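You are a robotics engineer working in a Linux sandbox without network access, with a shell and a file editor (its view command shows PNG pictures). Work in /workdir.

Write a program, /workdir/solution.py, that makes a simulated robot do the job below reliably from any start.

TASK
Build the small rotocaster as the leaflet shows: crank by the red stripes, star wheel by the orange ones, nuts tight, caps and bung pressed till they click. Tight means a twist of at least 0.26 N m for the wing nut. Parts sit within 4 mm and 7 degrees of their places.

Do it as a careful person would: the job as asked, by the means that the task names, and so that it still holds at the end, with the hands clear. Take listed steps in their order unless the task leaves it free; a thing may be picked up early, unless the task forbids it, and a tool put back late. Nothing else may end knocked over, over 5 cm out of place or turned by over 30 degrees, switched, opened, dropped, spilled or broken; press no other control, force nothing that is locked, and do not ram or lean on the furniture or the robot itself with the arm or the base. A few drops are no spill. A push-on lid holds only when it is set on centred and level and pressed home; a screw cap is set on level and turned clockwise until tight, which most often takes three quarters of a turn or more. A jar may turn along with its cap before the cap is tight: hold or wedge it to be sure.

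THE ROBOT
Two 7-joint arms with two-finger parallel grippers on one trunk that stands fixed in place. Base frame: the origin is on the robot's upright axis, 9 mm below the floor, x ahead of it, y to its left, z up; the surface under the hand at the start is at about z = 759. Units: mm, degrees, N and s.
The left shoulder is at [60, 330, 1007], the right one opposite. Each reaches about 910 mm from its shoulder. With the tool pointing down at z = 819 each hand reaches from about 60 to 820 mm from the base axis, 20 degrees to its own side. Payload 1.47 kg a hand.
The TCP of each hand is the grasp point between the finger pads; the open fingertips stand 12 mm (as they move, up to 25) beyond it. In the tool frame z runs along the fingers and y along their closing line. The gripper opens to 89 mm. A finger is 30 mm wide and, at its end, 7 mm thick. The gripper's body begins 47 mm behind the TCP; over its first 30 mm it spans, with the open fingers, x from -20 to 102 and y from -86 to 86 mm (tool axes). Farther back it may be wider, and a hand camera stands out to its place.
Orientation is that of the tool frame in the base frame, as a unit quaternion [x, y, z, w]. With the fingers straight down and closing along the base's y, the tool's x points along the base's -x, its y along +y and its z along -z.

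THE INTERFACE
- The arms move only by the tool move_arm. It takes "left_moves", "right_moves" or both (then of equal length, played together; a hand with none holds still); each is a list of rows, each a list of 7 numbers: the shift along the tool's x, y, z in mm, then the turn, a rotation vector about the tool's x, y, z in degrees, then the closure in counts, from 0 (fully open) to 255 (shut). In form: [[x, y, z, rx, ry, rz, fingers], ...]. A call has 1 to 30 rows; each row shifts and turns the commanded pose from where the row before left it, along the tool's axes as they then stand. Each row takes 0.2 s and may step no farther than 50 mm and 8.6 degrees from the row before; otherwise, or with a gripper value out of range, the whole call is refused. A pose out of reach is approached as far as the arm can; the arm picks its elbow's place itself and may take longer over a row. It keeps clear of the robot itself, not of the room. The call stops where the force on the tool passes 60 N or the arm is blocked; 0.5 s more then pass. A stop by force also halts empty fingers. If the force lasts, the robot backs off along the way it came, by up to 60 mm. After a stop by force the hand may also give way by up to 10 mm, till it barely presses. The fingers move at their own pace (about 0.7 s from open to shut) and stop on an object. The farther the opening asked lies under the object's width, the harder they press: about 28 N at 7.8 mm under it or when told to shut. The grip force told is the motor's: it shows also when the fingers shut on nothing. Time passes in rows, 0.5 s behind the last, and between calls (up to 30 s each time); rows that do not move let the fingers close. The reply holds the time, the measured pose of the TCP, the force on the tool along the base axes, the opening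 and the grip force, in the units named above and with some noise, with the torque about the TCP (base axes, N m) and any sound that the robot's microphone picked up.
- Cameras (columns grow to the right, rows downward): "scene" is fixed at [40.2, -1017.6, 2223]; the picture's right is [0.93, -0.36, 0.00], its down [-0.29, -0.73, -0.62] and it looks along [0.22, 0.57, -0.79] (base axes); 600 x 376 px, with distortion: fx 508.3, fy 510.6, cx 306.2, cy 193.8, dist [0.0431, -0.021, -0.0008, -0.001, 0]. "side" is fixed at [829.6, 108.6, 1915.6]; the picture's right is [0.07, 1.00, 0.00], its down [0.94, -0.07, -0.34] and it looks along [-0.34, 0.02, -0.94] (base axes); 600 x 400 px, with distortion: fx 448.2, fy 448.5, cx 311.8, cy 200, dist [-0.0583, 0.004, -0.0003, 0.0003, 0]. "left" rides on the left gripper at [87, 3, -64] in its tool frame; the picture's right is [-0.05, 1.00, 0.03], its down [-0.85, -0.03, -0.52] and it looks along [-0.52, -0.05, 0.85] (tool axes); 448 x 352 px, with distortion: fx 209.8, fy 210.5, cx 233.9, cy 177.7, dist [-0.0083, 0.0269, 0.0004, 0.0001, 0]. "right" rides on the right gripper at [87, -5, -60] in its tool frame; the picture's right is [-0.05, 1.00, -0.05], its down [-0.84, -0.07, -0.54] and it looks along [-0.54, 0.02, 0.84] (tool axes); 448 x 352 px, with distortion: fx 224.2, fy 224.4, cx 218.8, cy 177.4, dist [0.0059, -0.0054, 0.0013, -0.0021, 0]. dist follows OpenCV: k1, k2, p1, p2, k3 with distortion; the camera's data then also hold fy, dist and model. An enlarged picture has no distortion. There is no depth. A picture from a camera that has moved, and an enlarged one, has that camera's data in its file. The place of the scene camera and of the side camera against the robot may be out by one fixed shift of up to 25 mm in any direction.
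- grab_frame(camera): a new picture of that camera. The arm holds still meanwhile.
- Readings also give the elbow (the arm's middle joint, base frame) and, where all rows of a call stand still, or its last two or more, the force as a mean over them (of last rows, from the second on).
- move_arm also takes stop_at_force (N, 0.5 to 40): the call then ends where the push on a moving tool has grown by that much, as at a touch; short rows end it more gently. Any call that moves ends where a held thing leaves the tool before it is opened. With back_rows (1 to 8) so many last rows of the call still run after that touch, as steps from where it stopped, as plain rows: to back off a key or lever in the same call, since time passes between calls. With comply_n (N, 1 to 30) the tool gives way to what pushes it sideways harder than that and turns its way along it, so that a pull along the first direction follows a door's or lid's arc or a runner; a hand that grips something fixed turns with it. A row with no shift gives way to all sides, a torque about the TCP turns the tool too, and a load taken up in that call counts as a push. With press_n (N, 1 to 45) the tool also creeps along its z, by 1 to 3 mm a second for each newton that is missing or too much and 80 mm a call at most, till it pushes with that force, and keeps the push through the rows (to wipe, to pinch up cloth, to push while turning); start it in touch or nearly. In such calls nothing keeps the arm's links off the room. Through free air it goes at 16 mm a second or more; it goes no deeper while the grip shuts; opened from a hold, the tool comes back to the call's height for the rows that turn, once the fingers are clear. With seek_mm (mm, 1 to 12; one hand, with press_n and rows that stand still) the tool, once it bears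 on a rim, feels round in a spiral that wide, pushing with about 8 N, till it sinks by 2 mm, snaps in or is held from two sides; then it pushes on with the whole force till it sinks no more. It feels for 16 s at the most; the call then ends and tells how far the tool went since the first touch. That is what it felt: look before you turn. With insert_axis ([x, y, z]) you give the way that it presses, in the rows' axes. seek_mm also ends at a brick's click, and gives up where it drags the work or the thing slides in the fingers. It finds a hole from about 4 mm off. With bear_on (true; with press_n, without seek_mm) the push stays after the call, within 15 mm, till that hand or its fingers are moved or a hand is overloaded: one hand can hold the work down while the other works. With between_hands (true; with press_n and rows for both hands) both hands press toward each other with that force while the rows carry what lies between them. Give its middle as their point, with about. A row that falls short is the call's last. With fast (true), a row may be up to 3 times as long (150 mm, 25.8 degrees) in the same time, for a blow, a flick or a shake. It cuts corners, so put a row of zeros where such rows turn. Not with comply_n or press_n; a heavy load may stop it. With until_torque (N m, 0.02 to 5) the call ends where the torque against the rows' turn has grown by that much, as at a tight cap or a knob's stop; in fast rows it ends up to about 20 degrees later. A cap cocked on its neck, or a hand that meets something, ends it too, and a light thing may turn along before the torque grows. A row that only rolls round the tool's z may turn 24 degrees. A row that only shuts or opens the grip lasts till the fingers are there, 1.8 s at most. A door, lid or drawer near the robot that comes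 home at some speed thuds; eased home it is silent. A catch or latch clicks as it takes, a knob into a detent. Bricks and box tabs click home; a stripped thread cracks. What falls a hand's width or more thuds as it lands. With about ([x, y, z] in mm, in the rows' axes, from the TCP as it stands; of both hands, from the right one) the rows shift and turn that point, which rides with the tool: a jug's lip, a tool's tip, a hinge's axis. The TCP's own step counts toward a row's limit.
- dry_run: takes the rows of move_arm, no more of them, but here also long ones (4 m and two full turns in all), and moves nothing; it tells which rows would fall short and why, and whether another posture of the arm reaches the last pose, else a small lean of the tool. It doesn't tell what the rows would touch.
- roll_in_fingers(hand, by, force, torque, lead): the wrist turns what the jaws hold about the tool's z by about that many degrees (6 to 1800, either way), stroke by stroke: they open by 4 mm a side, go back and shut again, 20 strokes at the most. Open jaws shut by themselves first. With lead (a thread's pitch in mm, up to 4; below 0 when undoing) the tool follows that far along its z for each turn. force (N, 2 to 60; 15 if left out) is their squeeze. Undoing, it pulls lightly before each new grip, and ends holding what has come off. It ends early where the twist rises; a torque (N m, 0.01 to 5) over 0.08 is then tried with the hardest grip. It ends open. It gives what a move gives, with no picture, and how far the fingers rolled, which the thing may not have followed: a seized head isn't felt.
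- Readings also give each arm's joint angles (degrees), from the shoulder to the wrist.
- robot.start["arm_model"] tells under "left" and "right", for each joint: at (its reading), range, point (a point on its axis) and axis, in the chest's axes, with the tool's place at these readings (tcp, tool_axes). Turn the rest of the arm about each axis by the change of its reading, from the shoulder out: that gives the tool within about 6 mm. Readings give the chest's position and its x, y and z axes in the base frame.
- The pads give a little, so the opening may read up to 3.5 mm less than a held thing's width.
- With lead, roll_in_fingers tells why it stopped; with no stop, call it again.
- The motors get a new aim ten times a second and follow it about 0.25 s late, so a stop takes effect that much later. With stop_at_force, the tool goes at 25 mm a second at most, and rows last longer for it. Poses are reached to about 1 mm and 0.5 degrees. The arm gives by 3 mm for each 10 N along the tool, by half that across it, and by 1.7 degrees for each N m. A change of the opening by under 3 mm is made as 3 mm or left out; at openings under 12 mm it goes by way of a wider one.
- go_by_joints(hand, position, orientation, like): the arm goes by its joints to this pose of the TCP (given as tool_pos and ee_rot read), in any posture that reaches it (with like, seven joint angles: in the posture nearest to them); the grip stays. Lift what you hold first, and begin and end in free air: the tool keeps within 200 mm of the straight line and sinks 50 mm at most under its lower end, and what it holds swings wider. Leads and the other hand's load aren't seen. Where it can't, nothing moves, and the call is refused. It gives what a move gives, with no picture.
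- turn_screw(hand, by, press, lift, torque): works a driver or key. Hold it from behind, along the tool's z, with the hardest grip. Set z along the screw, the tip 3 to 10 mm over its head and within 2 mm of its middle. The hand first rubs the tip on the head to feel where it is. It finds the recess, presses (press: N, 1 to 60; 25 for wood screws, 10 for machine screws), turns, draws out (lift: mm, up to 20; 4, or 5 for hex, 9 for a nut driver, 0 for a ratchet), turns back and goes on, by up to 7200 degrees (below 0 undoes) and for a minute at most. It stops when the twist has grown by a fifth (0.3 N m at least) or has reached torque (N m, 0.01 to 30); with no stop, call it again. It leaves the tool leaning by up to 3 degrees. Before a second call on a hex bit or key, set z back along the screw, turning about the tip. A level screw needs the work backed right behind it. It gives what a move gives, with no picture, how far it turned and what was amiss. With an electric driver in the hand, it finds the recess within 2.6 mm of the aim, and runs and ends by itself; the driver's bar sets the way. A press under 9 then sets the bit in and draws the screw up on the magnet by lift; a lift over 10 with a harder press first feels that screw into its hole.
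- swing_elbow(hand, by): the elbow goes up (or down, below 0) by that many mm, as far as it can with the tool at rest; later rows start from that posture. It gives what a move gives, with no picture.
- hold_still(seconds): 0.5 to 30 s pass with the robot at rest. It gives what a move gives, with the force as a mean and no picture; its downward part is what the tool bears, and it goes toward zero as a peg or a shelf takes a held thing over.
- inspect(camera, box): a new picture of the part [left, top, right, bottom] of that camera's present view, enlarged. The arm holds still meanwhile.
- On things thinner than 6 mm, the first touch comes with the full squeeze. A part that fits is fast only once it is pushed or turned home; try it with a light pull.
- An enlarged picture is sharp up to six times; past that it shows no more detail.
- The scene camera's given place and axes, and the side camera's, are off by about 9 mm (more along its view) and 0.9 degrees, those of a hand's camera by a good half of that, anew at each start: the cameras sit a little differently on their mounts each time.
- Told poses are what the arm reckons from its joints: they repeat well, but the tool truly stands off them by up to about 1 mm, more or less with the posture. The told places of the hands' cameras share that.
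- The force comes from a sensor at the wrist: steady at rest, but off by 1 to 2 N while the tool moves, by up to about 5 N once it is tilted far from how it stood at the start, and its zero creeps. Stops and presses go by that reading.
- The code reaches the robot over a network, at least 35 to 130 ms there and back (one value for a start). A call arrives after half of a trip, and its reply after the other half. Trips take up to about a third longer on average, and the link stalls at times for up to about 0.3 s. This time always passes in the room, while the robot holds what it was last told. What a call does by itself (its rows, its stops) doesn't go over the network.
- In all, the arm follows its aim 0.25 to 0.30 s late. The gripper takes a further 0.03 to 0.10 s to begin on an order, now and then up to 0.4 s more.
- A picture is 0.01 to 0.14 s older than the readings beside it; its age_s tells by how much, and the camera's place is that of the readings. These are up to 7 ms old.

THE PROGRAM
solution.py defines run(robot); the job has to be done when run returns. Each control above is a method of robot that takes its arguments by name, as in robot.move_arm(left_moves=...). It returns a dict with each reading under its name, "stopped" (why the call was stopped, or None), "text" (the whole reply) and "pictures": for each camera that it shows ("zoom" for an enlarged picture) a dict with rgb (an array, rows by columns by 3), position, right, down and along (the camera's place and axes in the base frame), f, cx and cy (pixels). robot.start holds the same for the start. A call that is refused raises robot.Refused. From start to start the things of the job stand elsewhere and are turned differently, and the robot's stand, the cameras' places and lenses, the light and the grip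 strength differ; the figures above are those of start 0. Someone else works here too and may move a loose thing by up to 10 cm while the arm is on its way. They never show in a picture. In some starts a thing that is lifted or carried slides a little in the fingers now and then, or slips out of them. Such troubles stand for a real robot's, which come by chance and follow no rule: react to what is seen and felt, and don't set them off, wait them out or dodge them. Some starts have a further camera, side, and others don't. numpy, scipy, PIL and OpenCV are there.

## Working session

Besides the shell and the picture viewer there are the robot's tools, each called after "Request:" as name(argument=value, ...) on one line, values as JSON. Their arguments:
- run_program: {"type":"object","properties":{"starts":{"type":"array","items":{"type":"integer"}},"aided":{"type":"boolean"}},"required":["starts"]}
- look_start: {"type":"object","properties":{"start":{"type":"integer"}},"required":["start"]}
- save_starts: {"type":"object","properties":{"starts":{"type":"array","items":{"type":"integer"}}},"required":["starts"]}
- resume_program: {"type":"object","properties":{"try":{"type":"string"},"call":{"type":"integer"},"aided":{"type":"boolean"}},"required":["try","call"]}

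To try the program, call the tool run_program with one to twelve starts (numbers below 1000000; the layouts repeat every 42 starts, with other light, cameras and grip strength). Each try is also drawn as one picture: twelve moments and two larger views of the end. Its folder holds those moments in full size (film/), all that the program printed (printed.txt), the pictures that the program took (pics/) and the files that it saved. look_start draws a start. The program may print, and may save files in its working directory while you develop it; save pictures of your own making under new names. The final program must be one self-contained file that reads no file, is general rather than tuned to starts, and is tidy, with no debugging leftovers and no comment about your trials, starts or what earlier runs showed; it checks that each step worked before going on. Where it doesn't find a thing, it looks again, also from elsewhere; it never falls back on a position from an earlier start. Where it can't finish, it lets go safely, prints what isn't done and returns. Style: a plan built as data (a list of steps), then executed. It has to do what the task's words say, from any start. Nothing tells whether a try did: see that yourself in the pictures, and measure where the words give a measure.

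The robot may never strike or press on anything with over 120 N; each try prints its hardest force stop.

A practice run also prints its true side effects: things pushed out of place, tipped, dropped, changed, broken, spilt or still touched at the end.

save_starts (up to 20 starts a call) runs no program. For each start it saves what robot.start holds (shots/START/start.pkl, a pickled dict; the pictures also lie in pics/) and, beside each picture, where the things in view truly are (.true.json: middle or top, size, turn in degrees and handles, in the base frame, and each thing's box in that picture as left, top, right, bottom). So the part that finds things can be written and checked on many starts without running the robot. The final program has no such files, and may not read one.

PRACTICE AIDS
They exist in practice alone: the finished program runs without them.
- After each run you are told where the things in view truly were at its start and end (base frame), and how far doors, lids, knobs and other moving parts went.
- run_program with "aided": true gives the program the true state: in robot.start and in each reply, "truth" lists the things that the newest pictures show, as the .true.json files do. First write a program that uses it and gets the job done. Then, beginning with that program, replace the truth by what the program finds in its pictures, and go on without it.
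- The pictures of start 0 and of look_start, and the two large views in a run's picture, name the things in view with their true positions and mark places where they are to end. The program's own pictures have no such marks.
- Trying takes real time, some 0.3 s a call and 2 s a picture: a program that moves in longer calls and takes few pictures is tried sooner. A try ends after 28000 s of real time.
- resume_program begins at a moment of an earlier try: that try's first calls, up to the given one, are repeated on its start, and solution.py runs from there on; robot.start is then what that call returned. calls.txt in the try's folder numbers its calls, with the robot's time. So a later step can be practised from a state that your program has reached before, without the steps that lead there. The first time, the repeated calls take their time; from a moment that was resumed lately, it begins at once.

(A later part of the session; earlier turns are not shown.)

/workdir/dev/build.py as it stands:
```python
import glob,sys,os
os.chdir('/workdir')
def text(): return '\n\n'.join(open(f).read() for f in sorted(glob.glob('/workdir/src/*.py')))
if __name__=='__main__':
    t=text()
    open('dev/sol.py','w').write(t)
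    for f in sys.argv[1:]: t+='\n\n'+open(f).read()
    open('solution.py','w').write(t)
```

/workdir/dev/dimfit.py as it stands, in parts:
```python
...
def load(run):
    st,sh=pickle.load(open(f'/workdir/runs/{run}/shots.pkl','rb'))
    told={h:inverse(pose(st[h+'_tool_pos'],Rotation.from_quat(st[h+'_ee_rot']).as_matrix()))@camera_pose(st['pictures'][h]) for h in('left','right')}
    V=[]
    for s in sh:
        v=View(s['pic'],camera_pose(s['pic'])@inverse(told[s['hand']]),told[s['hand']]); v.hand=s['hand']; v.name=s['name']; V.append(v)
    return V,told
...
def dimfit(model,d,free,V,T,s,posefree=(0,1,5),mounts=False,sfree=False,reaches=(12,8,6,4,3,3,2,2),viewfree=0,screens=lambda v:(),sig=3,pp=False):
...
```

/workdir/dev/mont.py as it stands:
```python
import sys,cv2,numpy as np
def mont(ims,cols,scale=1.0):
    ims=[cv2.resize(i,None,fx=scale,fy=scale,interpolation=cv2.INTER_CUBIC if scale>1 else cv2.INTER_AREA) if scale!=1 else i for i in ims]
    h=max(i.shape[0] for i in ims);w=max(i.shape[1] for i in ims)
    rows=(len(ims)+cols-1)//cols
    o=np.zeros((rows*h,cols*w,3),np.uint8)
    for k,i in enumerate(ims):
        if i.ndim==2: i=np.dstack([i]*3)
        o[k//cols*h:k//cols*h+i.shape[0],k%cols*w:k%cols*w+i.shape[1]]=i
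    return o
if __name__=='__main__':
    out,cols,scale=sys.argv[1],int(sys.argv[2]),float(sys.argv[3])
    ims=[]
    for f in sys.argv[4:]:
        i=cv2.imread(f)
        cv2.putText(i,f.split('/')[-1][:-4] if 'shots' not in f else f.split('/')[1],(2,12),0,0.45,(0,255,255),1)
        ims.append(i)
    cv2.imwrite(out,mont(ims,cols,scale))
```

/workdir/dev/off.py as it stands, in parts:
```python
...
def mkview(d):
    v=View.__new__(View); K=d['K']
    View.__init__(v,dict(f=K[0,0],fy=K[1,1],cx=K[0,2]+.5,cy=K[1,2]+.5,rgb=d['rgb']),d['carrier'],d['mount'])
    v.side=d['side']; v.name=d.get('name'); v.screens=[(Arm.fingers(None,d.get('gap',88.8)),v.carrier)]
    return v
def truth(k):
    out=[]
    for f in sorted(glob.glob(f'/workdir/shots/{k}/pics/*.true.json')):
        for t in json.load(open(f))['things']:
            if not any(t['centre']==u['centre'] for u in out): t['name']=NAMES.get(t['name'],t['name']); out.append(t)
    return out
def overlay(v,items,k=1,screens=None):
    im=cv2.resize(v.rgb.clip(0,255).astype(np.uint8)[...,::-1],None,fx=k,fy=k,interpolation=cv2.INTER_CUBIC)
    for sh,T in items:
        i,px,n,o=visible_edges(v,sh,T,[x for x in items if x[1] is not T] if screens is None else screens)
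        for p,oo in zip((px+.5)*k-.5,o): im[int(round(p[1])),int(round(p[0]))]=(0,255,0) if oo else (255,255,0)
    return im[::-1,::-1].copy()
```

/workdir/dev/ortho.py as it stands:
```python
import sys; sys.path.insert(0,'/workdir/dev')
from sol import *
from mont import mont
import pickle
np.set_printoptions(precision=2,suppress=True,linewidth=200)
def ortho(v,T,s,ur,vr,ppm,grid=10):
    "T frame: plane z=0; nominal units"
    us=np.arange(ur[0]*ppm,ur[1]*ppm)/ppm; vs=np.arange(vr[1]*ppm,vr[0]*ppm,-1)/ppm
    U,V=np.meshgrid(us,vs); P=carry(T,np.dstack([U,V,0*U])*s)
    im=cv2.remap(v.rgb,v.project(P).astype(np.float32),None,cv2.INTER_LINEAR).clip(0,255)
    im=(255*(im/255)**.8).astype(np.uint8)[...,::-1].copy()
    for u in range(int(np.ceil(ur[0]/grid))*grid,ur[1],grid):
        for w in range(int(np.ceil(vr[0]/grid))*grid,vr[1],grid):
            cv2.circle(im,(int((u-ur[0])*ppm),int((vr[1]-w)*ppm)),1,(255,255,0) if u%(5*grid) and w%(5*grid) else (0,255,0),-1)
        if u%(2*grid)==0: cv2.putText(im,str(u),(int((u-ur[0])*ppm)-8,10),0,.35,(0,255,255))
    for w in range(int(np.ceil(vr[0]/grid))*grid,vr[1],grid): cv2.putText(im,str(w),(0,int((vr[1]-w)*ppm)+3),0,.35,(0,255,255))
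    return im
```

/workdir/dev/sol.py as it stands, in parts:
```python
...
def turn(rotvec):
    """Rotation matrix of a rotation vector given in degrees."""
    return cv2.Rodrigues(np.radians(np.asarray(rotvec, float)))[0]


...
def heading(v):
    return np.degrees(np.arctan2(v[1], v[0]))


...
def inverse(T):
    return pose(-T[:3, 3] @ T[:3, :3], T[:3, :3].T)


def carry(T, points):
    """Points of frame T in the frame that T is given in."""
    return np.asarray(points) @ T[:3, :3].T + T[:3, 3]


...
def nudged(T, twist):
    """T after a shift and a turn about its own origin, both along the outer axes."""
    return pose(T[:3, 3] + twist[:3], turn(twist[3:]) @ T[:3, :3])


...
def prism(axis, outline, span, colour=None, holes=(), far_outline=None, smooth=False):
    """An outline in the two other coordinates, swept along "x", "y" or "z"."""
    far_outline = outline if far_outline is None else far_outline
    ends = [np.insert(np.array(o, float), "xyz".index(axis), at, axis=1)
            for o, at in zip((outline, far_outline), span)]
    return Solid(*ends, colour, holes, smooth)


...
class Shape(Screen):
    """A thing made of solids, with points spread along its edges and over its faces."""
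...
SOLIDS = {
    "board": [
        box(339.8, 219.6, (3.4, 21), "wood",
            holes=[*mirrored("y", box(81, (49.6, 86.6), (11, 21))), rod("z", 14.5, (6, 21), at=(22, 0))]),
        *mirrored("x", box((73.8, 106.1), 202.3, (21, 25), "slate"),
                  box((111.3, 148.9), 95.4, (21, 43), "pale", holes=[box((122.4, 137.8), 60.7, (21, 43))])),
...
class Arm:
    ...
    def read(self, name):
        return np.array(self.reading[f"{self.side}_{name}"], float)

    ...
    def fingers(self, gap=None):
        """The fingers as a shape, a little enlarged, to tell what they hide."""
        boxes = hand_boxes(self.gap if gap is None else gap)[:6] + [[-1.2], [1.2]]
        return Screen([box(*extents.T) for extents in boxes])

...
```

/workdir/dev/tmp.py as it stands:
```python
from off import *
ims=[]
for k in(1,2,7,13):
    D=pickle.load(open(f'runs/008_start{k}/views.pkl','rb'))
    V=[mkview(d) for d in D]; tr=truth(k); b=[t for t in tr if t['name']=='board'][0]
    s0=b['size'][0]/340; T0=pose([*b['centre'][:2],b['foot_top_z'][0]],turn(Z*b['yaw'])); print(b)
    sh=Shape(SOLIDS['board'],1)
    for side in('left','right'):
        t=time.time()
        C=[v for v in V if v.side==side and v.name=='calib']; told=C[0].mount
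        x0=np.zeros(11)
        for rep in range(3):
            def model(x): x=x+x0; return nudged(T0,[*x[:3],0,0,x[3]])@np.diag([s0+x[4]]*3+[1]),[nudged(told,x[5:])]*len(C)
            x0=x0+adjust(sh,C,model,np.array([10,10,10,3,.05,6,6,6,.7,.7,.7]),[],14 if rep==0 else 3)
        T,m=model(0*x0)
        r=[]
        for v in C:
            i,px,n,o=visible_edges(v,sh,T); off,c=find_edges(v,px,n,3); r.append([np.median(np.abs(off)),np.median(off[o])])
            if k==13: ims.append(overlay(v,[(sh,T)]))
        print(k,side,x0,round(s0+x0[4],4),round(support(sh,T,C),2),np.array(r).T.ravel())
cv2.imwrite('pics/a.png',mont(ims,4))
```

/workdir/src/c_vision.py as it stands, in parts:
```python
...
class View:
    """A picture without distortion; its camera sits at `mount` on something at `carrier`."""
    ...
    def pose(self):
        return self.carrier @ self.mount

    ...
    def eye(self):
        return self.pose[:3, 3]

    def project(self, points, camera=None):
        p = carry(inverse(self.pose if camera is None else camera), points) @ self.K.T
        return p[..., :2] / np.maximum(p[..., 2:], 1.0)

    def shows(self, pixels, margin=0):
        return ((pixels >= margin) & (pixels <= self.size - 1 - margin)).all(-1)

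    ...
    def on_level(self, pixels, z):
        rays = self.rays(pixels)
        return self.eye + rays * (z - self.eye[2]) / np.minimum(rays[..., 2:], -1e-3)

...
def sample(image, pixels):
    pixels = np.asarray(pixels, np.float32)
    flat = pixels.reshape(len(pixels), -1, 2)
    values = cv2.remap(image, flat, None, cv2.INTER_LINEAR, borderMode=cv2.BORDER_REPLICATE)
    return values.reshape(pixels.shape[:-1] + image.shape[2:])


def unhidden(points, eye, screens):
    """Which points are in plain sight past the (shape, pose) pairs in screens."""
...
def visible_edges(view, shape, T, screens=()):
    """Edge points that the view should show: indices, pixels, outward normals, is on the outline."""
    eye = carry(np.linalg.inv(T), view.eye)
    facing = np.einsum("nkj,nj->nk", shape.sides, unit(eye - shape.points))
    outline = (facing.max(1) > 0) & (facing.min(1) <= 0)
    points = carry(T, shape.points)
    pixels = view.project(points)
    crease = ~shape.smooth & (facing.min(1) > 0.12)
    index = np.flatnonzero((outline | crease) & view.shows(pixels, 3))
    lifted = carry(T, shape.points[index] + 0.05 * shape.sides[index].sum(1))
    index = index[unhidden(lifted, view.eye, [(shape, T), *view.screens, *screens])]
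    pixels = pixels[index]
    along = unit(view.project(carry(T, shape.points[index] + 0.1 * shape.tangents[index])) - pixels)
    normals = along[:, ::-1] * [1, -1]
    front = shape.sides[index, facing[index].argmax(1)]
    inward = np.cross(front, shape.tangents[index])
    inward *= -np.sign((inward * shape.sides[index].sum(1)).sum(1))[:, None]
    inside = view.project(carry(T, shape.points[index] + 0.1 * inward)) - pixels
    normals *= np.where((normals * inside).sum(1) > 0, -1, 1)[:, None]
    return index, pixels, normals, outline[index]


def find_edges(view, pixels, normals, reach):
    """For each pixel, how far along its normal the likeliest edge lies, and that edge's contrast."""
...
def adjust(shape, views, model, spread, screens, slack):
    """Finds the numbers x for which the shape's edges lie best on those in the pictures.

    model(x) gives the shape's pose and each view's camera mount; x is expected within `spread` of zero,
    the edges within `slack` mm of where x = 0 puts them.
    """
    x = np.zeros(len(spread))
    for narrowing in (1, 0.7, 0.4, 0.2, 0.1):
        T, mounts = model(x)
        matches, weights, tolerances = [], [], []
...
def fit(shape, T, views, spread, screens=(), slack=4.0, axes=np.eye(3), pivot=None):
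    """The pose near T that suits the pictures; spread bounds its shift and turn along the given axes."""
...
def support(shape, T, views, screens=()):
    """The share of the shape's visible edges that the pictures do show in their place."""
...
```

View /workdir/pics/a.png

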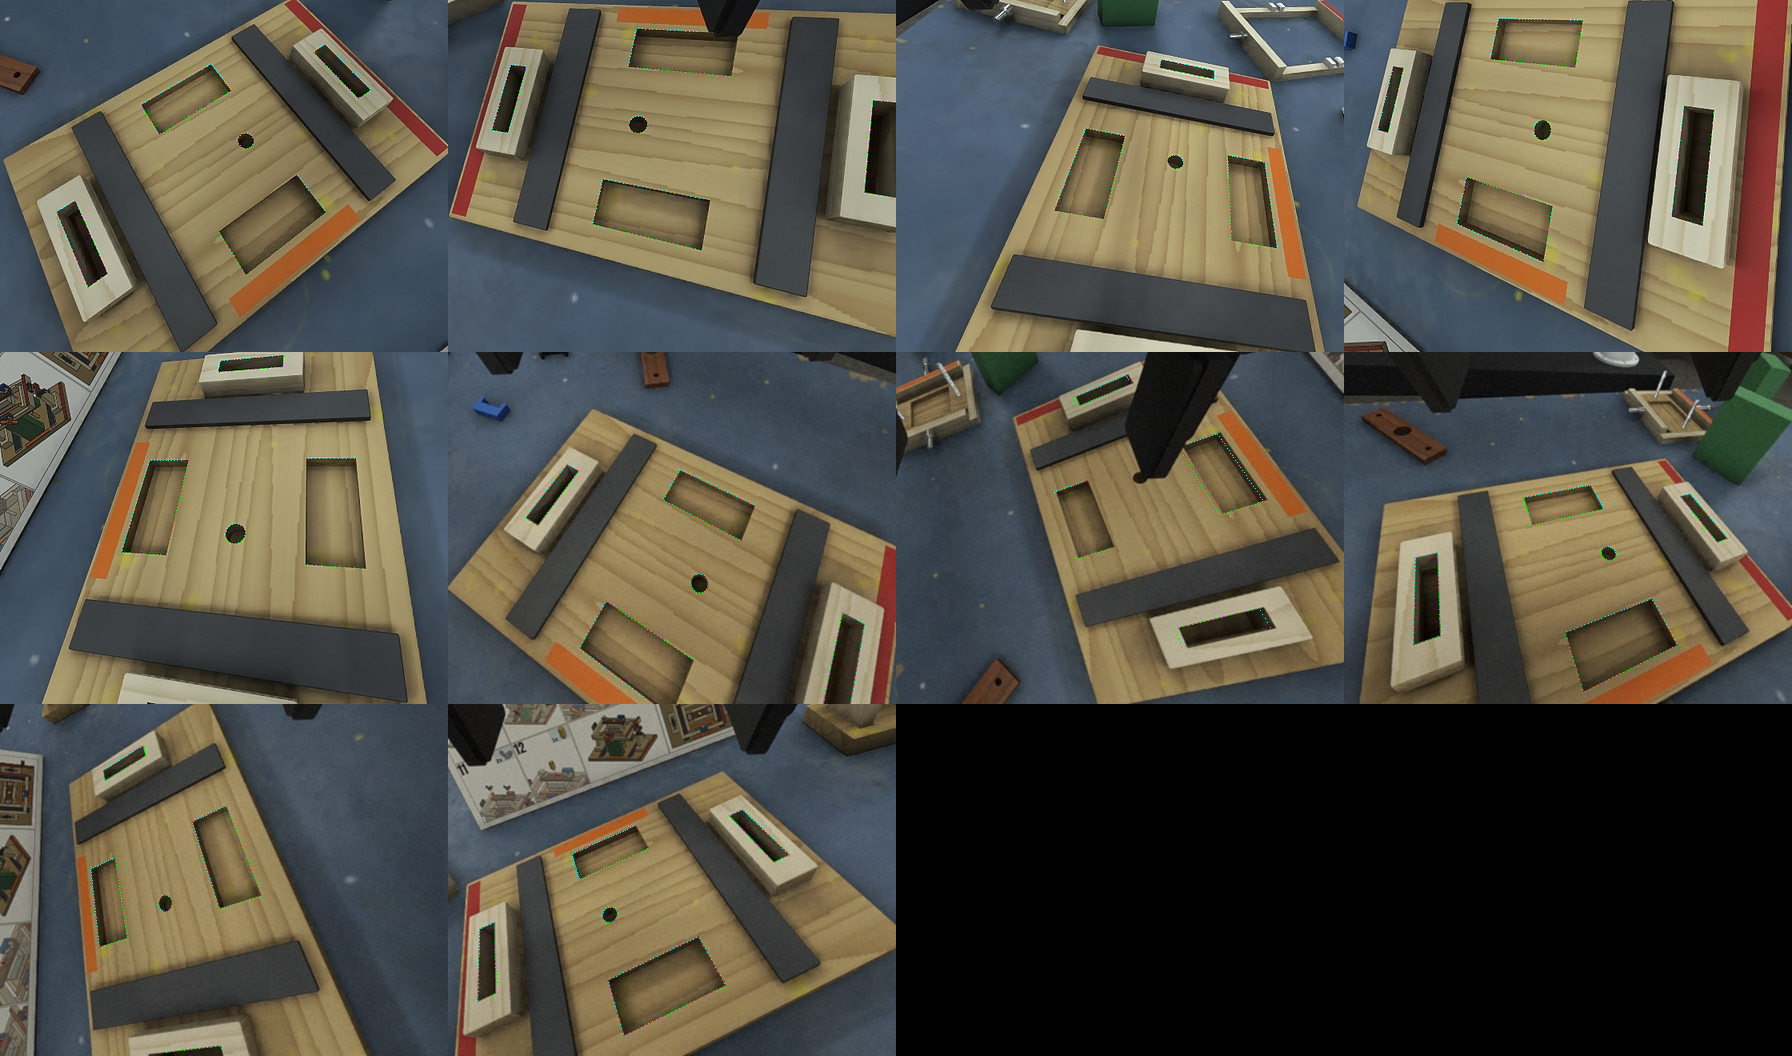

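```bash
cd /workdir && sed -i 's/shape.points\[index\] + 0.05 \* shape.sides/shape.points[index] + (BEVEL + 0.05) * shape.sides/' src/c_vision.py && python3 dev/build.py && cat >> dev/tmp.py <<'E'
E
python3 - <<'E'
t=open('/workdir/dev/tmp.py').read()
t=t.replace("; print(b)","").replace("cv2.imwrite('pics/a.png',mont(ims,4))","""        for d in D:
            if d['side']==side: d['cal']=m[0]
    pickle.dump((D,s0+x0[4],T[2,3]),open(f'runs/008_start{k}/cal.pkl','wb'))""")
open('/workdir/dev/tmp.py','w').write(t)
E
python3 dev/tmp.py
```

```text
1 left [ 0.8  -0.65  0.23 -0.34 -0.    1.18 -3.17 -0.72  0.33  0.05 -0.5 ] 1.0736 0.92 [ 0.27  0.12  0.18  0.17  0.18 -0.12 -0.03 -0.05  0.09  0.12]
1 right [  1.29  -1.06  -1.3   -0.38   0.     0.35  -0.37 -12.6   -0.58  -0.36   0.27] 1.079 0.86 [ 0.21  0.19  0.33  0.16  0.19  0.01 -0.03 -0.08  0.04  0.04]
2 left [ 0.14  0.05 -0.13 -0.6  -0.01 -4.37  6.25 14.38  0.09  0.25  0.27] 0.9674 0.86 [ 0.21  0.18  0.28  0.26  0.3  -0.12 -0.03 -0.01  0.16 -0.05]
2 right [-0.1   0.13 -1.04 -0.64  0.01 -4.79 -3.48  7.62  0.21 -0.21 -0.02] 0.9874 0.87 [ 0.12  0.13  0.25  0.2   0.16 -0.02  0.   -0.05 -0.07  0.  ]
7 left [ 0.93  1.07 -0.03 -0.12  0.    5.51 -7.06 -7.07 -0.56 -0.05  0.02] 0.9406 0.91 [ 0.22  0.12  0.12  0.17  0.18 -0.1  -0.09  0.   -0.02  0.01]
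7 right [ 0.62  0.   -0.06 -0.32  0.    3.39 -1.45 -6.67  0.35 -0.35 -0.63] 0.941 0.86 [ 0.16  0.1   0.24  0.17  0.17 -0.04 -0.05 -0.12  0.02  0.07]
13 left [ 0.64 -0.46 -0.24  0.01 -0.   -3.95  1.79  7.37 -0.44  0.55  0.32] 1.0344 0.88 [ 0.18  0.11  0.23  0.2   0.23 -0.12 -0.03  0.03  0.08 -0.03]
13 right [ 0.64 -0.06 -0.41  0.05 -0.   -5.96  1.35  3.47 -0.48  0.86  0.13] 1.0371 0.86 [ 0.2   0.11  0.28  0.25  0.13 -0.12 -0.01 -0.11  0.04  0.04]
```

```bash
cd /workdir && cat > dev/tmp2.py <<'E'
from off import *
from scipy.optimize import least_squares
for k in(1,2,7,13):
    D,s,z=pickle.load(open(f'runs/008_start{k}/cal.pkl','rb'))
    tr=truth(k); b=[t for t in tr if t['name']=='board'][0]
    s0=b['size'][0]/340; T0=pose([*b['centre'][:2],b['foot_top_z'][0]],turn(Z*b['yaw']))
    sh=Shape(SOLIDS['board'],s0)
    for side in('left','right'):
        M=[]
        for d in D:
            if d['side']!=side or d['name']!='calib': continue
            v=mkview(d); v.mount=d['cal']
            T=fit(sh,T0,[v],[10,10,10,3,3,3],slack=4); T=fit(sh,T,[v],[10,10,10,3,3,3],slack=1)
            i,px,n,o=visible_edges(v,sh,T); off,c=find_edges(v,px,n,2); g=c>6
            M.append((v,carry(T,sh.points[i][g]),(px+n*off[:,None])[g],n[g],T))
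        def res(x,use):
            o=[]
            for j,(v,P,q,n,T) in enumerate(M):
                p=carry(inverse(v.pose@nudged(np.eye(4),x[5+6*j:11+6*j])),P); p=p[:,:2]/p[:,2:]; y=x[:5]*use
                p=p*(1+y[4]*.01*(p**2).sum(1))[:,None]*[1+y[0]*.01,1+(y[0]+y[1])*.01]+y[2:4]*.01
                o.append(((p*np.diag(v.K)[:2]+v.K[:2,2]-q)*n).sum(1))
            return np.concatenate(o)
        out=[]
        for use in([0]*5,[1,0,0,0,0],[1,1,1,1,0],[1]*5):
            r=least_squares(res,np.zeros(35),args=(np.array(use),),loss='cauchy',f_scale=.4); out.append(f'{r.cost:.0f} {r.x[:5][np.array(use)>0]}')
        print(k,side,' | '.join(out))
E
python3 dev/tmp2.py; for k in 1 2 7 13; do for s in left right; do cut -d, -f13- runs/008_start$k/pics/000_$s.json; done; done
```

```text
1 left 163 [] | 163 [-0.06] | 162 [-0.24  0.09  0.05 -0.26] | 162 [-0.24  0.08  0.04 -0.19 -0.08]
1 right 240 [] | 239 [-0.18] | 238 [-0.01  0.02  0.14  0.14] | 238 [-0.03 -0.02  0.11  0.19 -0.12]
2 left 229 [] | 224 [-0.53] | 224 [-0.48 -0.02 -0.03  0.1 ] | 222 [-0.42 -0.1   0.02  0.39 -0.31]
2 right 200 [] | 199 [-0.07] | 198 [-0.49  0.09 -0.03 -0.44] | 198 [-0.42  0.03 -0.04 -0.22 -0.23]
7 left 165 [] | 165 [-0.14] | 164 [-0.25  0.   -0.02 -0.12] | 164 [-0.25 -0.   -0.01 -0.06 -0.07]
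7 right 206 [] | 205 [-0.22] | 204 [-0.33  0.31 -0.09 -0.25] | 198 [-0.27  0.32 -0.02  0.54 -0.96]
13 left 228 [] | 225 [-0.33] | 225 [-0.26 -0.03 -0.01  0.1 ] | 223 [-0.28 -0.13 -0.    0.32 -0.37]
13 right 209 [] | 209 [0.03] | 208 [-0.18  0.12  0.07 -0.3 ] | 208 [-0.15  0.07  0.08 -0.16 -0.12]
 "f": 200.5, "cx": 236.8, "cy": 177.2, "fy": 200.2, "dist": [0.0109, 0.0037, 0.0005, -0.0014, 0], "model": "radial", "age_s": 0.042}
 "f": 242.2, "cx": 217.4, "cy": 176.9, "fy": 242.6, "dist": [-0.0193, -0.0047, -0.0, 0.0007, 0], "model": "radial", "age_s": 0.03}
 "f": 234.3, "cx": 224.2, "cy": 182.4, "fy": 234.4, "dist": [-0.0532, 0.0298, 0.0007, -0.0008, 0], "model": "radial", "age_s": 0.043}
 "f": 246.1, "cx": 216.4, "cy": 175.9, "fy": 246.5, "dist": [-0.0558, 0.0143, -0.0028, 0.0015, 0], "model": "radial", "age_s": 0.049}
 "f": 216.3, "cx": 237.4, "cy": 173.2, "fy": 215.7, "dist": [0.0098, -0.012, -0.0009, 0.0018, 0], "model": "radial", "age_s": 0.027}
 "f": 218.8, "cx": 219.7, "cy": 181.2, "fy": 219.0, "dist": [0.0073, -0.0021, 0.001, 0.0011, 0], "model": "radial", "age_s": 0.017}
 "f": 241.8, "cx": 219.9, "cy": 180.7, "fy": 241.3, "dist": [-0.0491, 0.0056, 0.0003, -0.0002, 0], "model": "radial", "age_s": 0.041}
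 "f": 203.8, "cx": 237.4, "cy": 178.1, "fy": 204.4, "dist": [-0.0223, 0.0035, -0.0009, -0.0016, 0], "model": "radial", "age_s": 0.034}
```

```bash
cd /workdir && cat > dev/cols.py <<'E'
from off import *
import matplotlib; matplotlib.use('Agg'); import matplotlib.pyplot as plt
S=[]
def truthpose(t,s):
    sh=Shape(SOLIDS[t['name']],s); R=turn(Z*t['yaw'])
    if t['tilt']>45: R=R@turn(X*90)
    return sh,pose(np.array(t['centre'])-R@sh.middle,R)
for k in range(20):
    tr=truth(k); b=[t for t in tr if t['name']=='board'][0]; s=b['size'][0]/340; zt=b['foot_top_z'][0]
    st=pickle.load(open(f'shots/{k}/start.pkl','rb'))
    V=[]
    for side in('left','right'):
        tool=pose(st[side+'_tool_pos'],Rotation.from_quat(st[side+'_ee_rot']).as_matrix())
        v=View(st['pictures'][side],tool); v.screens=[(Arm.fingers(None,88.8),tool)]; V.append(v)
    if k in(1,2,7,13):
        for d in pickle.load(open(f'runs/008_start{k}/cal.pkl','rb'))[0]:
            if d['name']=='wide': v=mkview(d); v.mount=d['cal']; V.append(v)
    items=[(t['name'],*truthpose(t,s)) for t in tr if t['name'] in SOLIDS]
    for v in V:
        f=v.rgb.reshape(-1,3); blue=(f[:,2]>f[:,0]*1.15)&(f[:,2]>45)
        if blue.mean()<.1: print('little table',k,blue.mean()); continue
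        tab=np.median(f[blue],0); S.append(('table',k,tab,tab))
        for name,sh,T in items:
            if not v.shows(v.project(carry(T,sh.middle)),10) or (carry(T,sh.middle)-v.eye)@v.pose[:3,2]<50: continue
            scr=[(a,c) for n,a,c in items if c is not T]
            T=fit(sh,T,[v],[8,8,1,.01,.01,3],scr,slack=16)
            if support(sh,T,[v],scr)<.7: continue
            for so in sh.solids:
                P=so.middle+(so.vertices-so.middle)*[.7,.7,1]; P=P[P[:,2]>so.vertices[:,2].max()-.1]+Z*.05
                P=carry(T,P); P=P[unhidden(P,v.eye,scr+v.screens+[(sh,T)])&v.shows(v.project(P),4)]
                if len(P) and (so.colour!='steel') and (so.colour!='white' or 'mould' in name) and so.radius>10: S.append(('rack' if name=='rack' else so.colour,k,np.median(sample(v.rgb,v.project(P)),0),tab))
fig,ax=plt.subplots(2,2,figsize=(15,12)); ax=ax.ravel()
C=dict(table='c',wood='tan',pale='pink',slate='gray',red='r',orange='darkorange',ochre='y',green='g',white='violet',brown='saddlebrown',blue='b',black='k')
for n,c in C.items():
    a=np.log(np.array([x[2] for x in S if x[0]==n])+8); t=np.log(np.array([x[3] for x in S if x[0]==n])+8)
    ax[0].scatter(a[:,0]-a[:,1],a[:,2]-a[:,1],c=c,s=8); r=a-t
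    ax[1].scatter(r[:,0]-r[:,1],r[:,2]-r[:,1],c=c,s=8)
    ax[2].scatter(a[:,0]-a[:,1],a.max(1)-t.mean(1),c=c,s=8); ax[3].scatter(r[:,0]-r[:,2],a.max(1)-t.mean(1),c=c,s=8)
    print(n,len(a),np.exp(np.median(a-t.mean(1)[:,None],0))*100-8)
plt.tight_layout(); plt.savefig('pics/a.png',dpi=80)
E
python3 dev/cols.py
```

```text
Traceback (most recent call last):
  File "/workdir/dev/cols.py", line 2, in <module>
    import matplotlib; matplotlib.use('Agg'); import matplotlib.pyplot as plt
    ^^^^^^^^^^^^^^^^^
ModuleNotFoundError: No module named 'matplotlib'
```

View /workdir/pics/a.png

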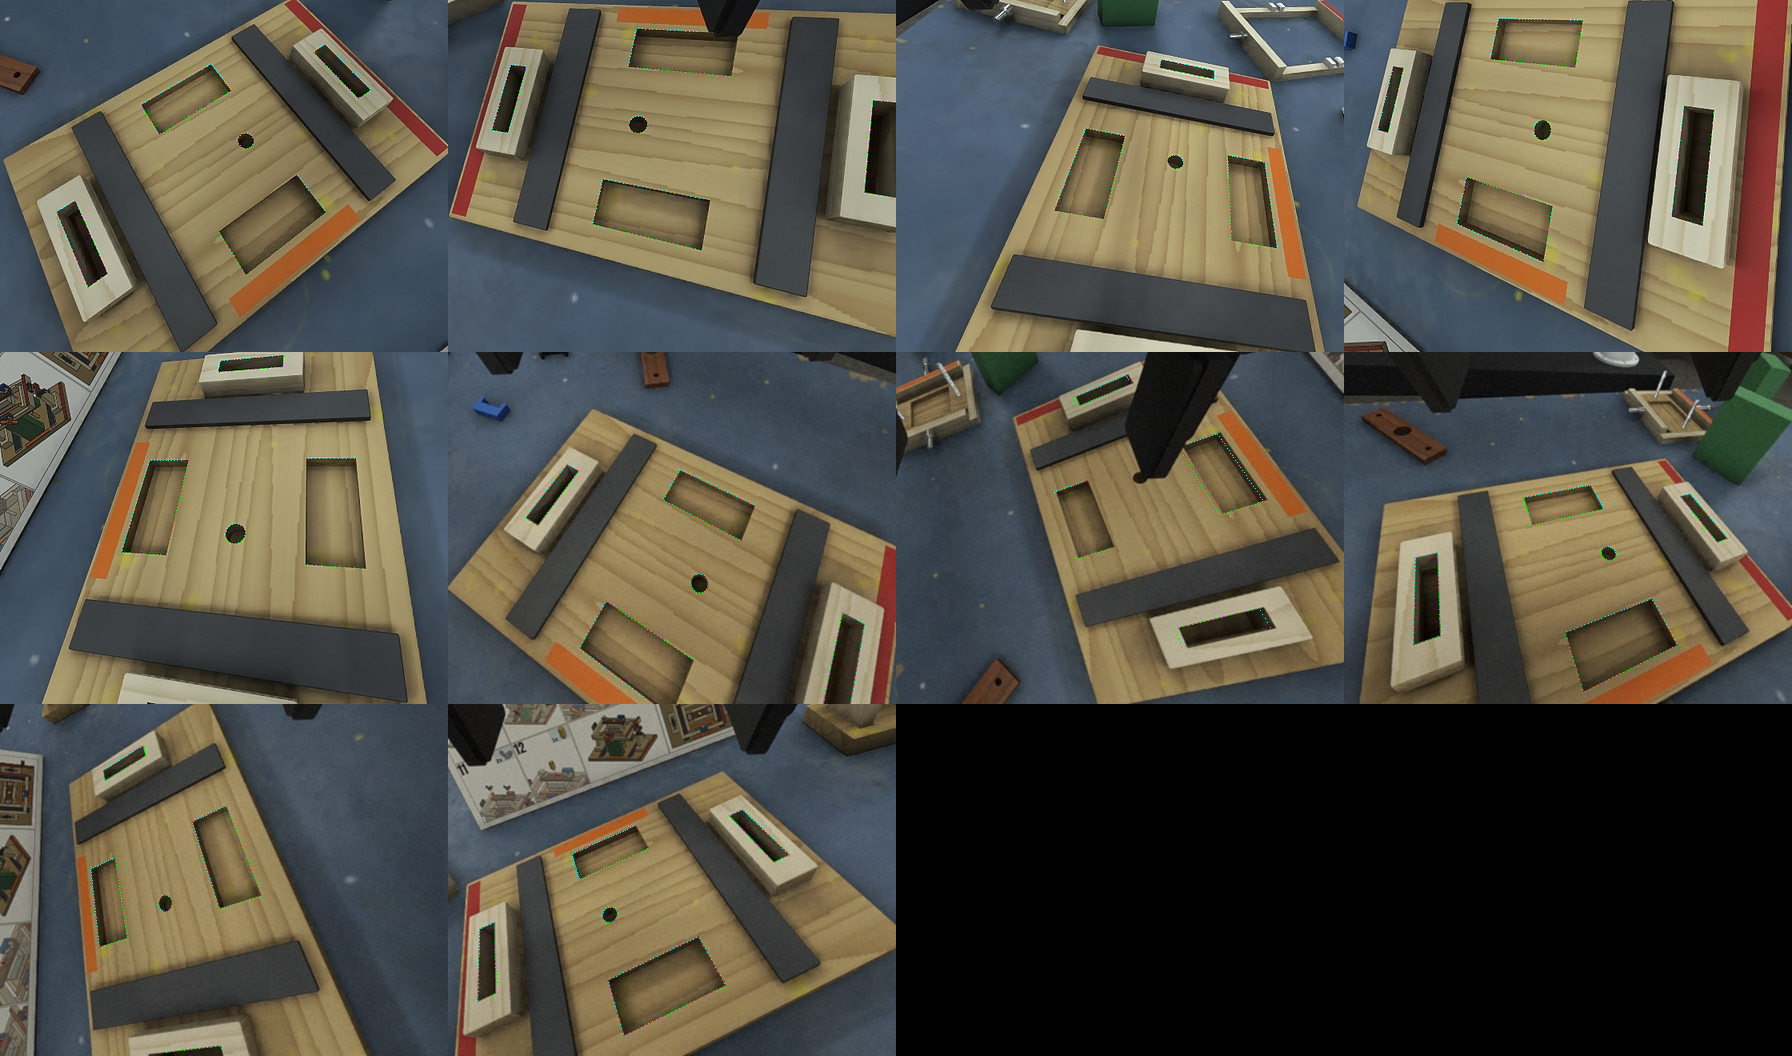

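```bash
cd /workdir && python3 - <<'E'
t=open('dev/cols.py').read()
t=t.replace("import matplotlib; matplotlib.use('Agg'); import matplotlib.pyplot as plt\n","""class Ax:
    def __init__(s):
        s.im=np.full((600,700,3),255,np.uint8)
        for g in np.arange(-1.5,2.1,.5):
            cv2.line(s.im,s.p(g,-3),s.p(g,3),(220,)*3); cv2.line(s.im,s.p(-3,g),s.p(3,g),(220,)*3); cv2.putText(s.im,str(g),(s.p(g,0)[0],595),0,.4,0); cv2.putText(s.im,str(g),(0,s.p(0,g)[1]),0,.4,0)
    def p(s,x,y): return int(250+x*230),int(300-y*230)
    def scatter(self,x,y,c,s):
        for a,b in zip(x,y): cv2.circle(self.im,self.p(a,b),2,c[::-1],-1)
""").replace("fig,ax=plt.subplots(2,2,figsize=(15,12)); ax=ax.ravel()","ax=[Ax() for i in range(4)]")
t=t[:t.index("C=dict")]+"C=dict(table=(0,200,200),wood=(210,180,140),pale=(255,170,190),slate=(128,128,128),red=(255,0,0),orange=(255,140,0),ochre=(200,200,0),green=(0,150,0),white=(200,0,255),brown=(130,70,20),blue=(0,0,255),black=(0,0,0))\n"+t[t.index("for n,c in C"):t.index("plt.tight")]+"cv2.imwrite('pics/a.png',mont([a.im for a in ax],2))"
open('dev/cols.py','w').write(t)
E
python3 dev/cols.py
```

```text
table 68 [ 80.07  90.78 106.75]
wood 34 [168.83 148.96 101.56]
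pale 132 [185.45 178.12 156.33]
slate 52 [71.87 70.86 67.14]
red 66 [141.09  65.04  59.42]
orange 56 [173.86 109.63  58.83]Traceback (most recent call last):
  File "/workdir/dev/cols.py", line 43, in <module>
    ax[0].scatter(a[:,0]-a[:,1],a[:,2]-a[:,1],c=c,s=8); r=a-t
                  ~^^^^^
IndexError: too many indices for array: array is 1-dimensional, but 2 were indexed
```

View /workdir/pics/a.png

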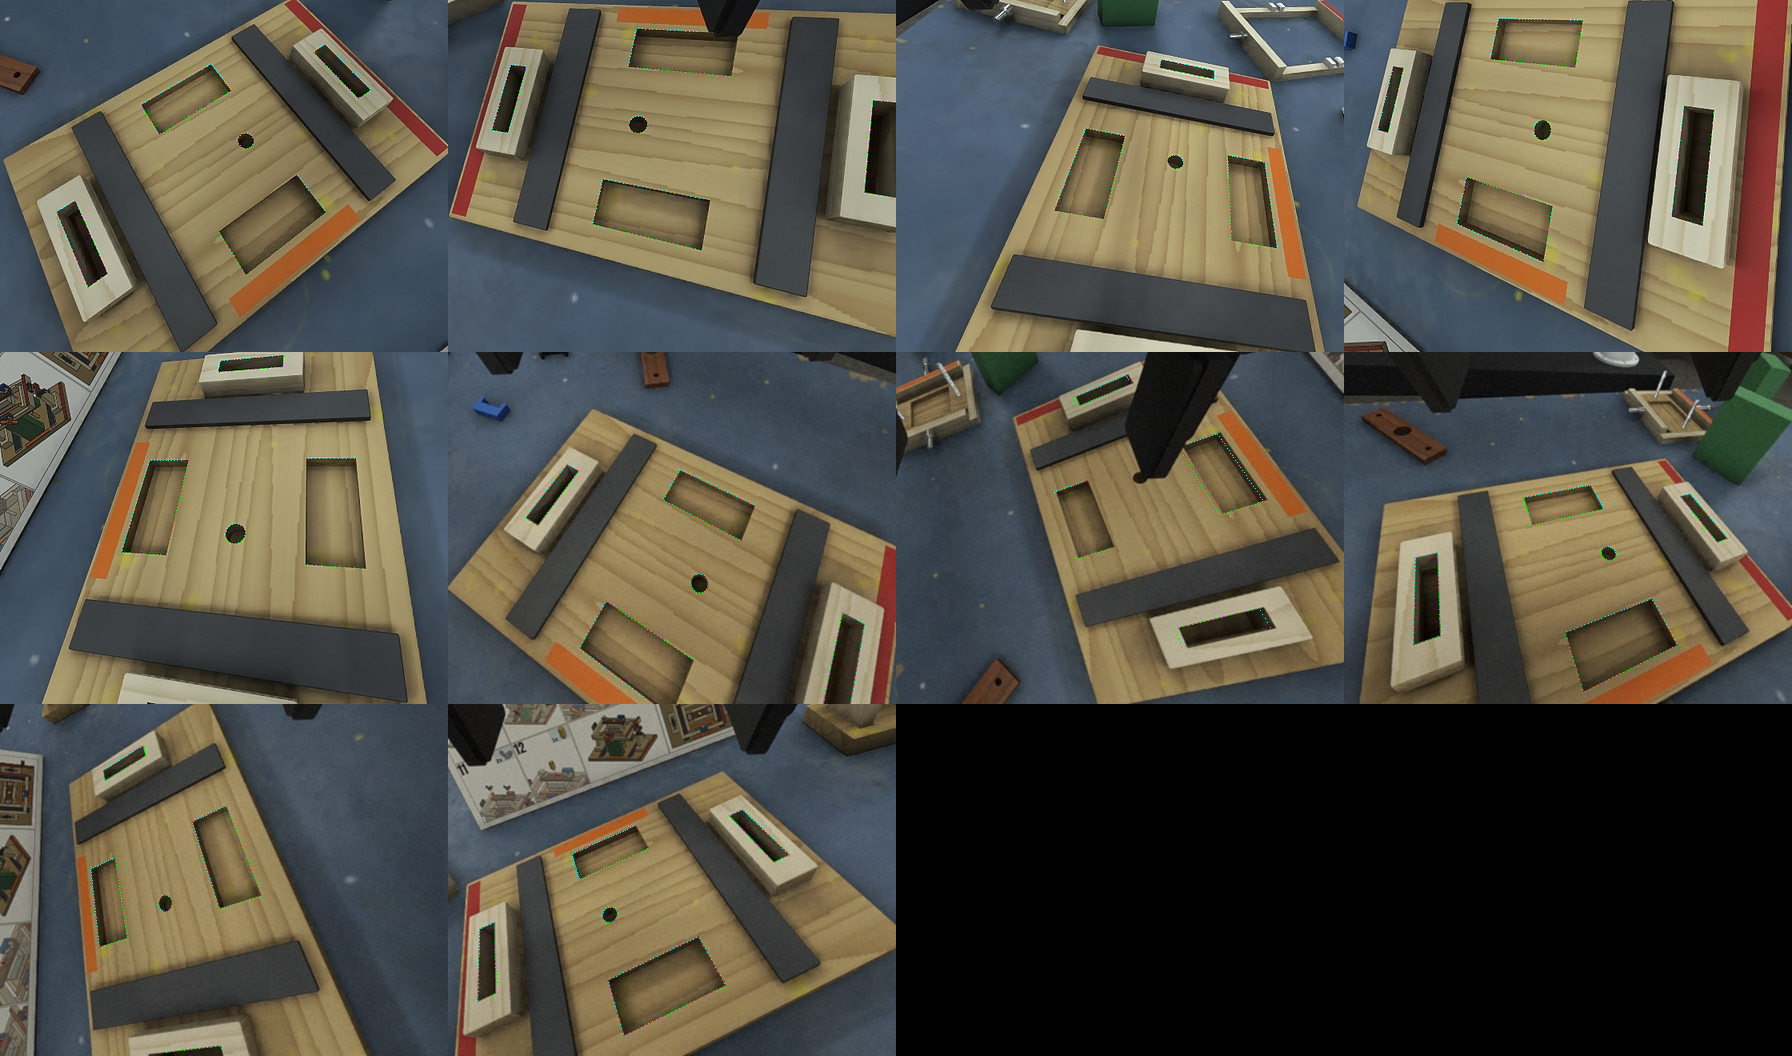

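```bash
cd /workdir && sed -i 's/so.radius>10/(so.radius>10 or name=="peg")/; s/f\[:,2\]>f\[:,0\]\*1.15/f[:,2]>f[:,0]*1.1/' dev/cols.py && python3 dev/cols.py
```

```text
table 68 [ 80.1   90.73 106.72]
wood 34 [168.8  149.4  101.48]
pale 132 [185.98 178.24 156.37]
slate 52 [71.87 70.88 67.14]
red 66 [141.1   65.05  59.62]
orange 56 [174.03 109.53  59.08]
ochre 16 [181.09 157.96  81.08]
green 14 [ 76.12 130.08  86.63]
white 23 [196.62 192.58 182.38]
brown 28 [104.22  67.17  46.82]
blue 18 [30.33 48.16 79.06]
black 42 [48.92 50.69 50.9 ]
```

View /workdir/pics/a.png

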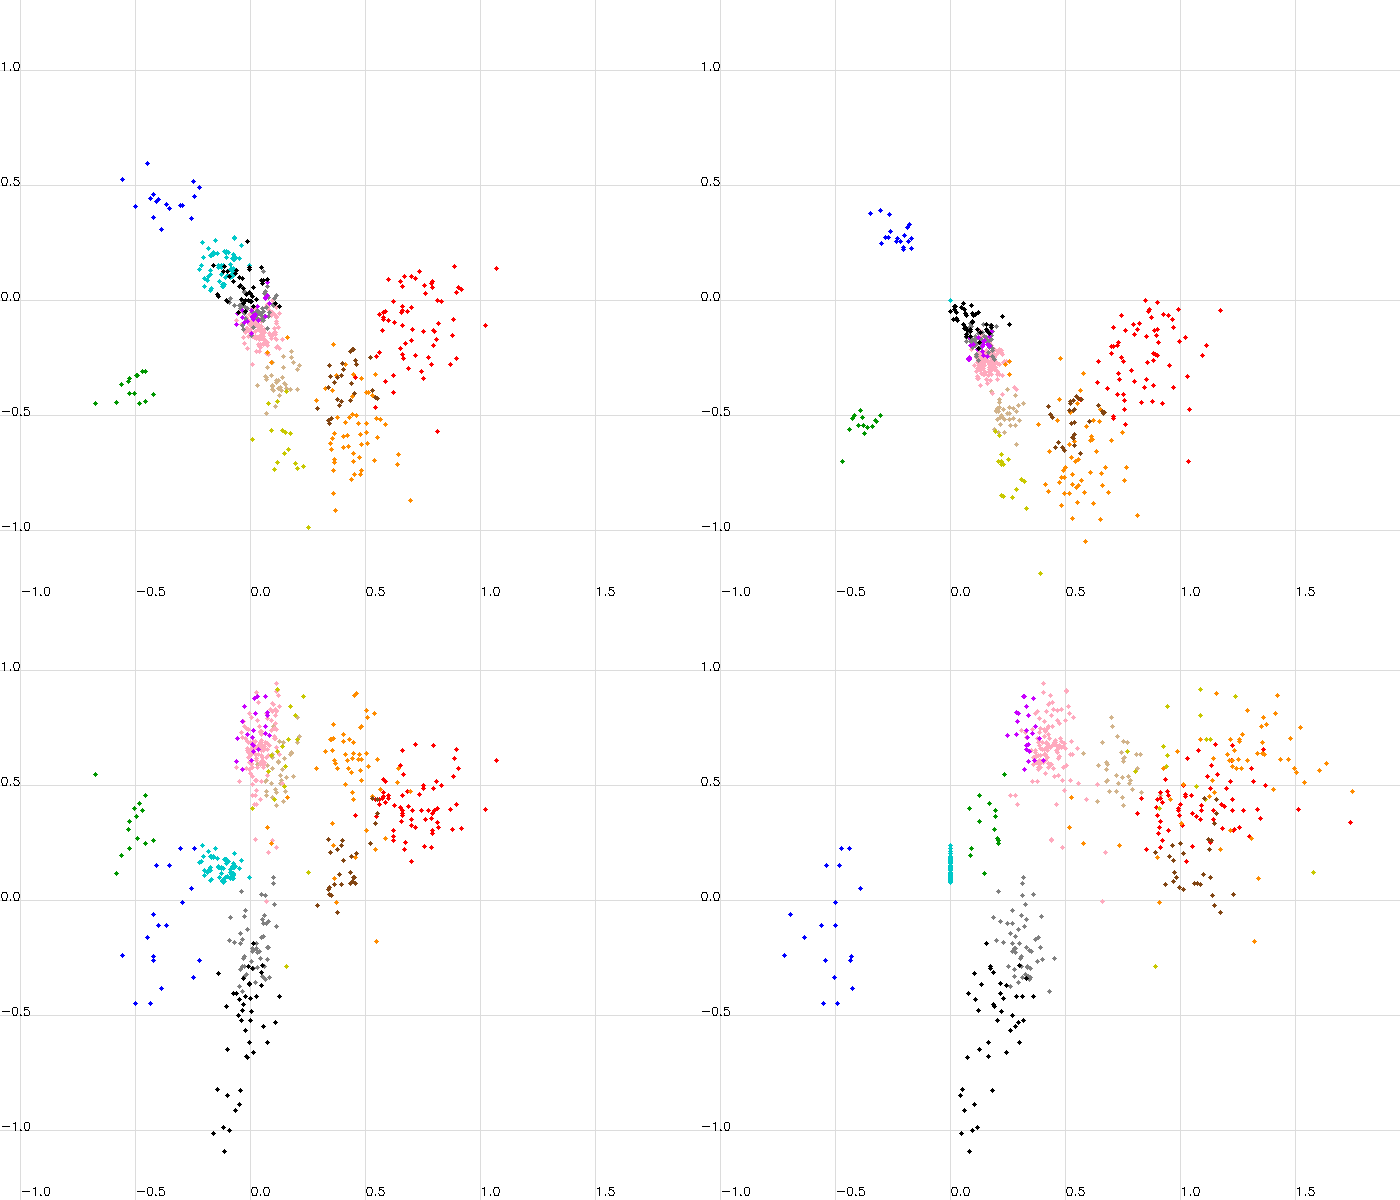

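```bash
cd /workdir && cat > dev/tmp.py <<'E'
from off import *
from dimfit import dimfit
def views(k):
    D,s,z=pickle.load(open(f'runs/008_start{k}/cal.pkl','rb')); V=[]
    for d in D:
        v=mkview(d); v.mount=d['cal']; v.hand=v.side; V.append(v)
    return V,s,z
fl=lambda x,y:(447-x%448,351-y%352)
ims=[]
for k,pts in((1,[(1,572,181),(1,552,268),(5,702,531),(5,681,623)]),(2,[(1,169,897),(1,146,986),(5,265,1290),(5,234,1381)])):
    V,s,z=views(k); W=[v for v in V if v.name=='wide']
    P=np.array([W[i].on_level(fl(x,y),z) for i,x,y in pts]); print(s,P,np.linalg.norm(P[0]-P[2]),np.linalg.norm(P[0]-P[1]))
    T=pose((P[0]+P[2])/2,turn(Z*(heading(P[0]-P[2])-90)))
    model=lambda d:[prism('y',[(0,0),(d.d,0),(d.t,d.h)],(-d.w,d.w),'white')]
    U=[v for v in V if v.name!='calib']
    d,T,_=dimfit(model,dict(d=180,t=100,h=260,w=np.linalg.norm(P[0]-P[2])/2),'d t h w',U,T,1,sig=50,screens=lambda v:())
    ims+=[overlay(v,[(Shape(model(type('a',(),d))),T)]) for v in (W[1],W[2],W[5])]
    st=pickle.load(open(f'shots/{k}/start.pkl','rb')); v=View(st['pictures']['scene']); o=overlay(v,[(Shape(model(type('a',(),d))),T)],2)[::-1,::-1]; c=(v.project(T[:3,3])*2).astype(int)
    ims.append(o[max(c[1]-250,0):c[1]+100,c[0]-200:c[0]+240])
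cv2.imwrite('pics/a.png',mont(ims,4))
E
python3 dev/tmp.py
```

```text
1.0789908771534296 [[ 759.04  301.67  755.7 ]
 [ 951.28  293.27  755.7 ]
 [ 744.79 -116.07  755.7 ]
 [ 935.15 -121.91  755.7 ]] 417.9771154605797 192.41744296592935
med res 0.69 n 1643 s 1.0 T [751.32  91.68 755.7 ] [ 0.    0.   -2.03]
d=187.21?, t=98.43?, h=259.14?, w=208.99
0.9874080991973102 [[ 822.92  335.58  741.96]
 [1010.54  332.85  741.96]
 [ 812.57  -73.    741.96]
 [1000.08  -82.24  741.96]] 408.7119409114763 187.63606727066076
med res 0.2 n 1185 s 1.0 T [817.77 129.16 741.96] [ 0.  0. -2.]
d=182.17?, t=99.70?, h=257.87?, w=206.83
```

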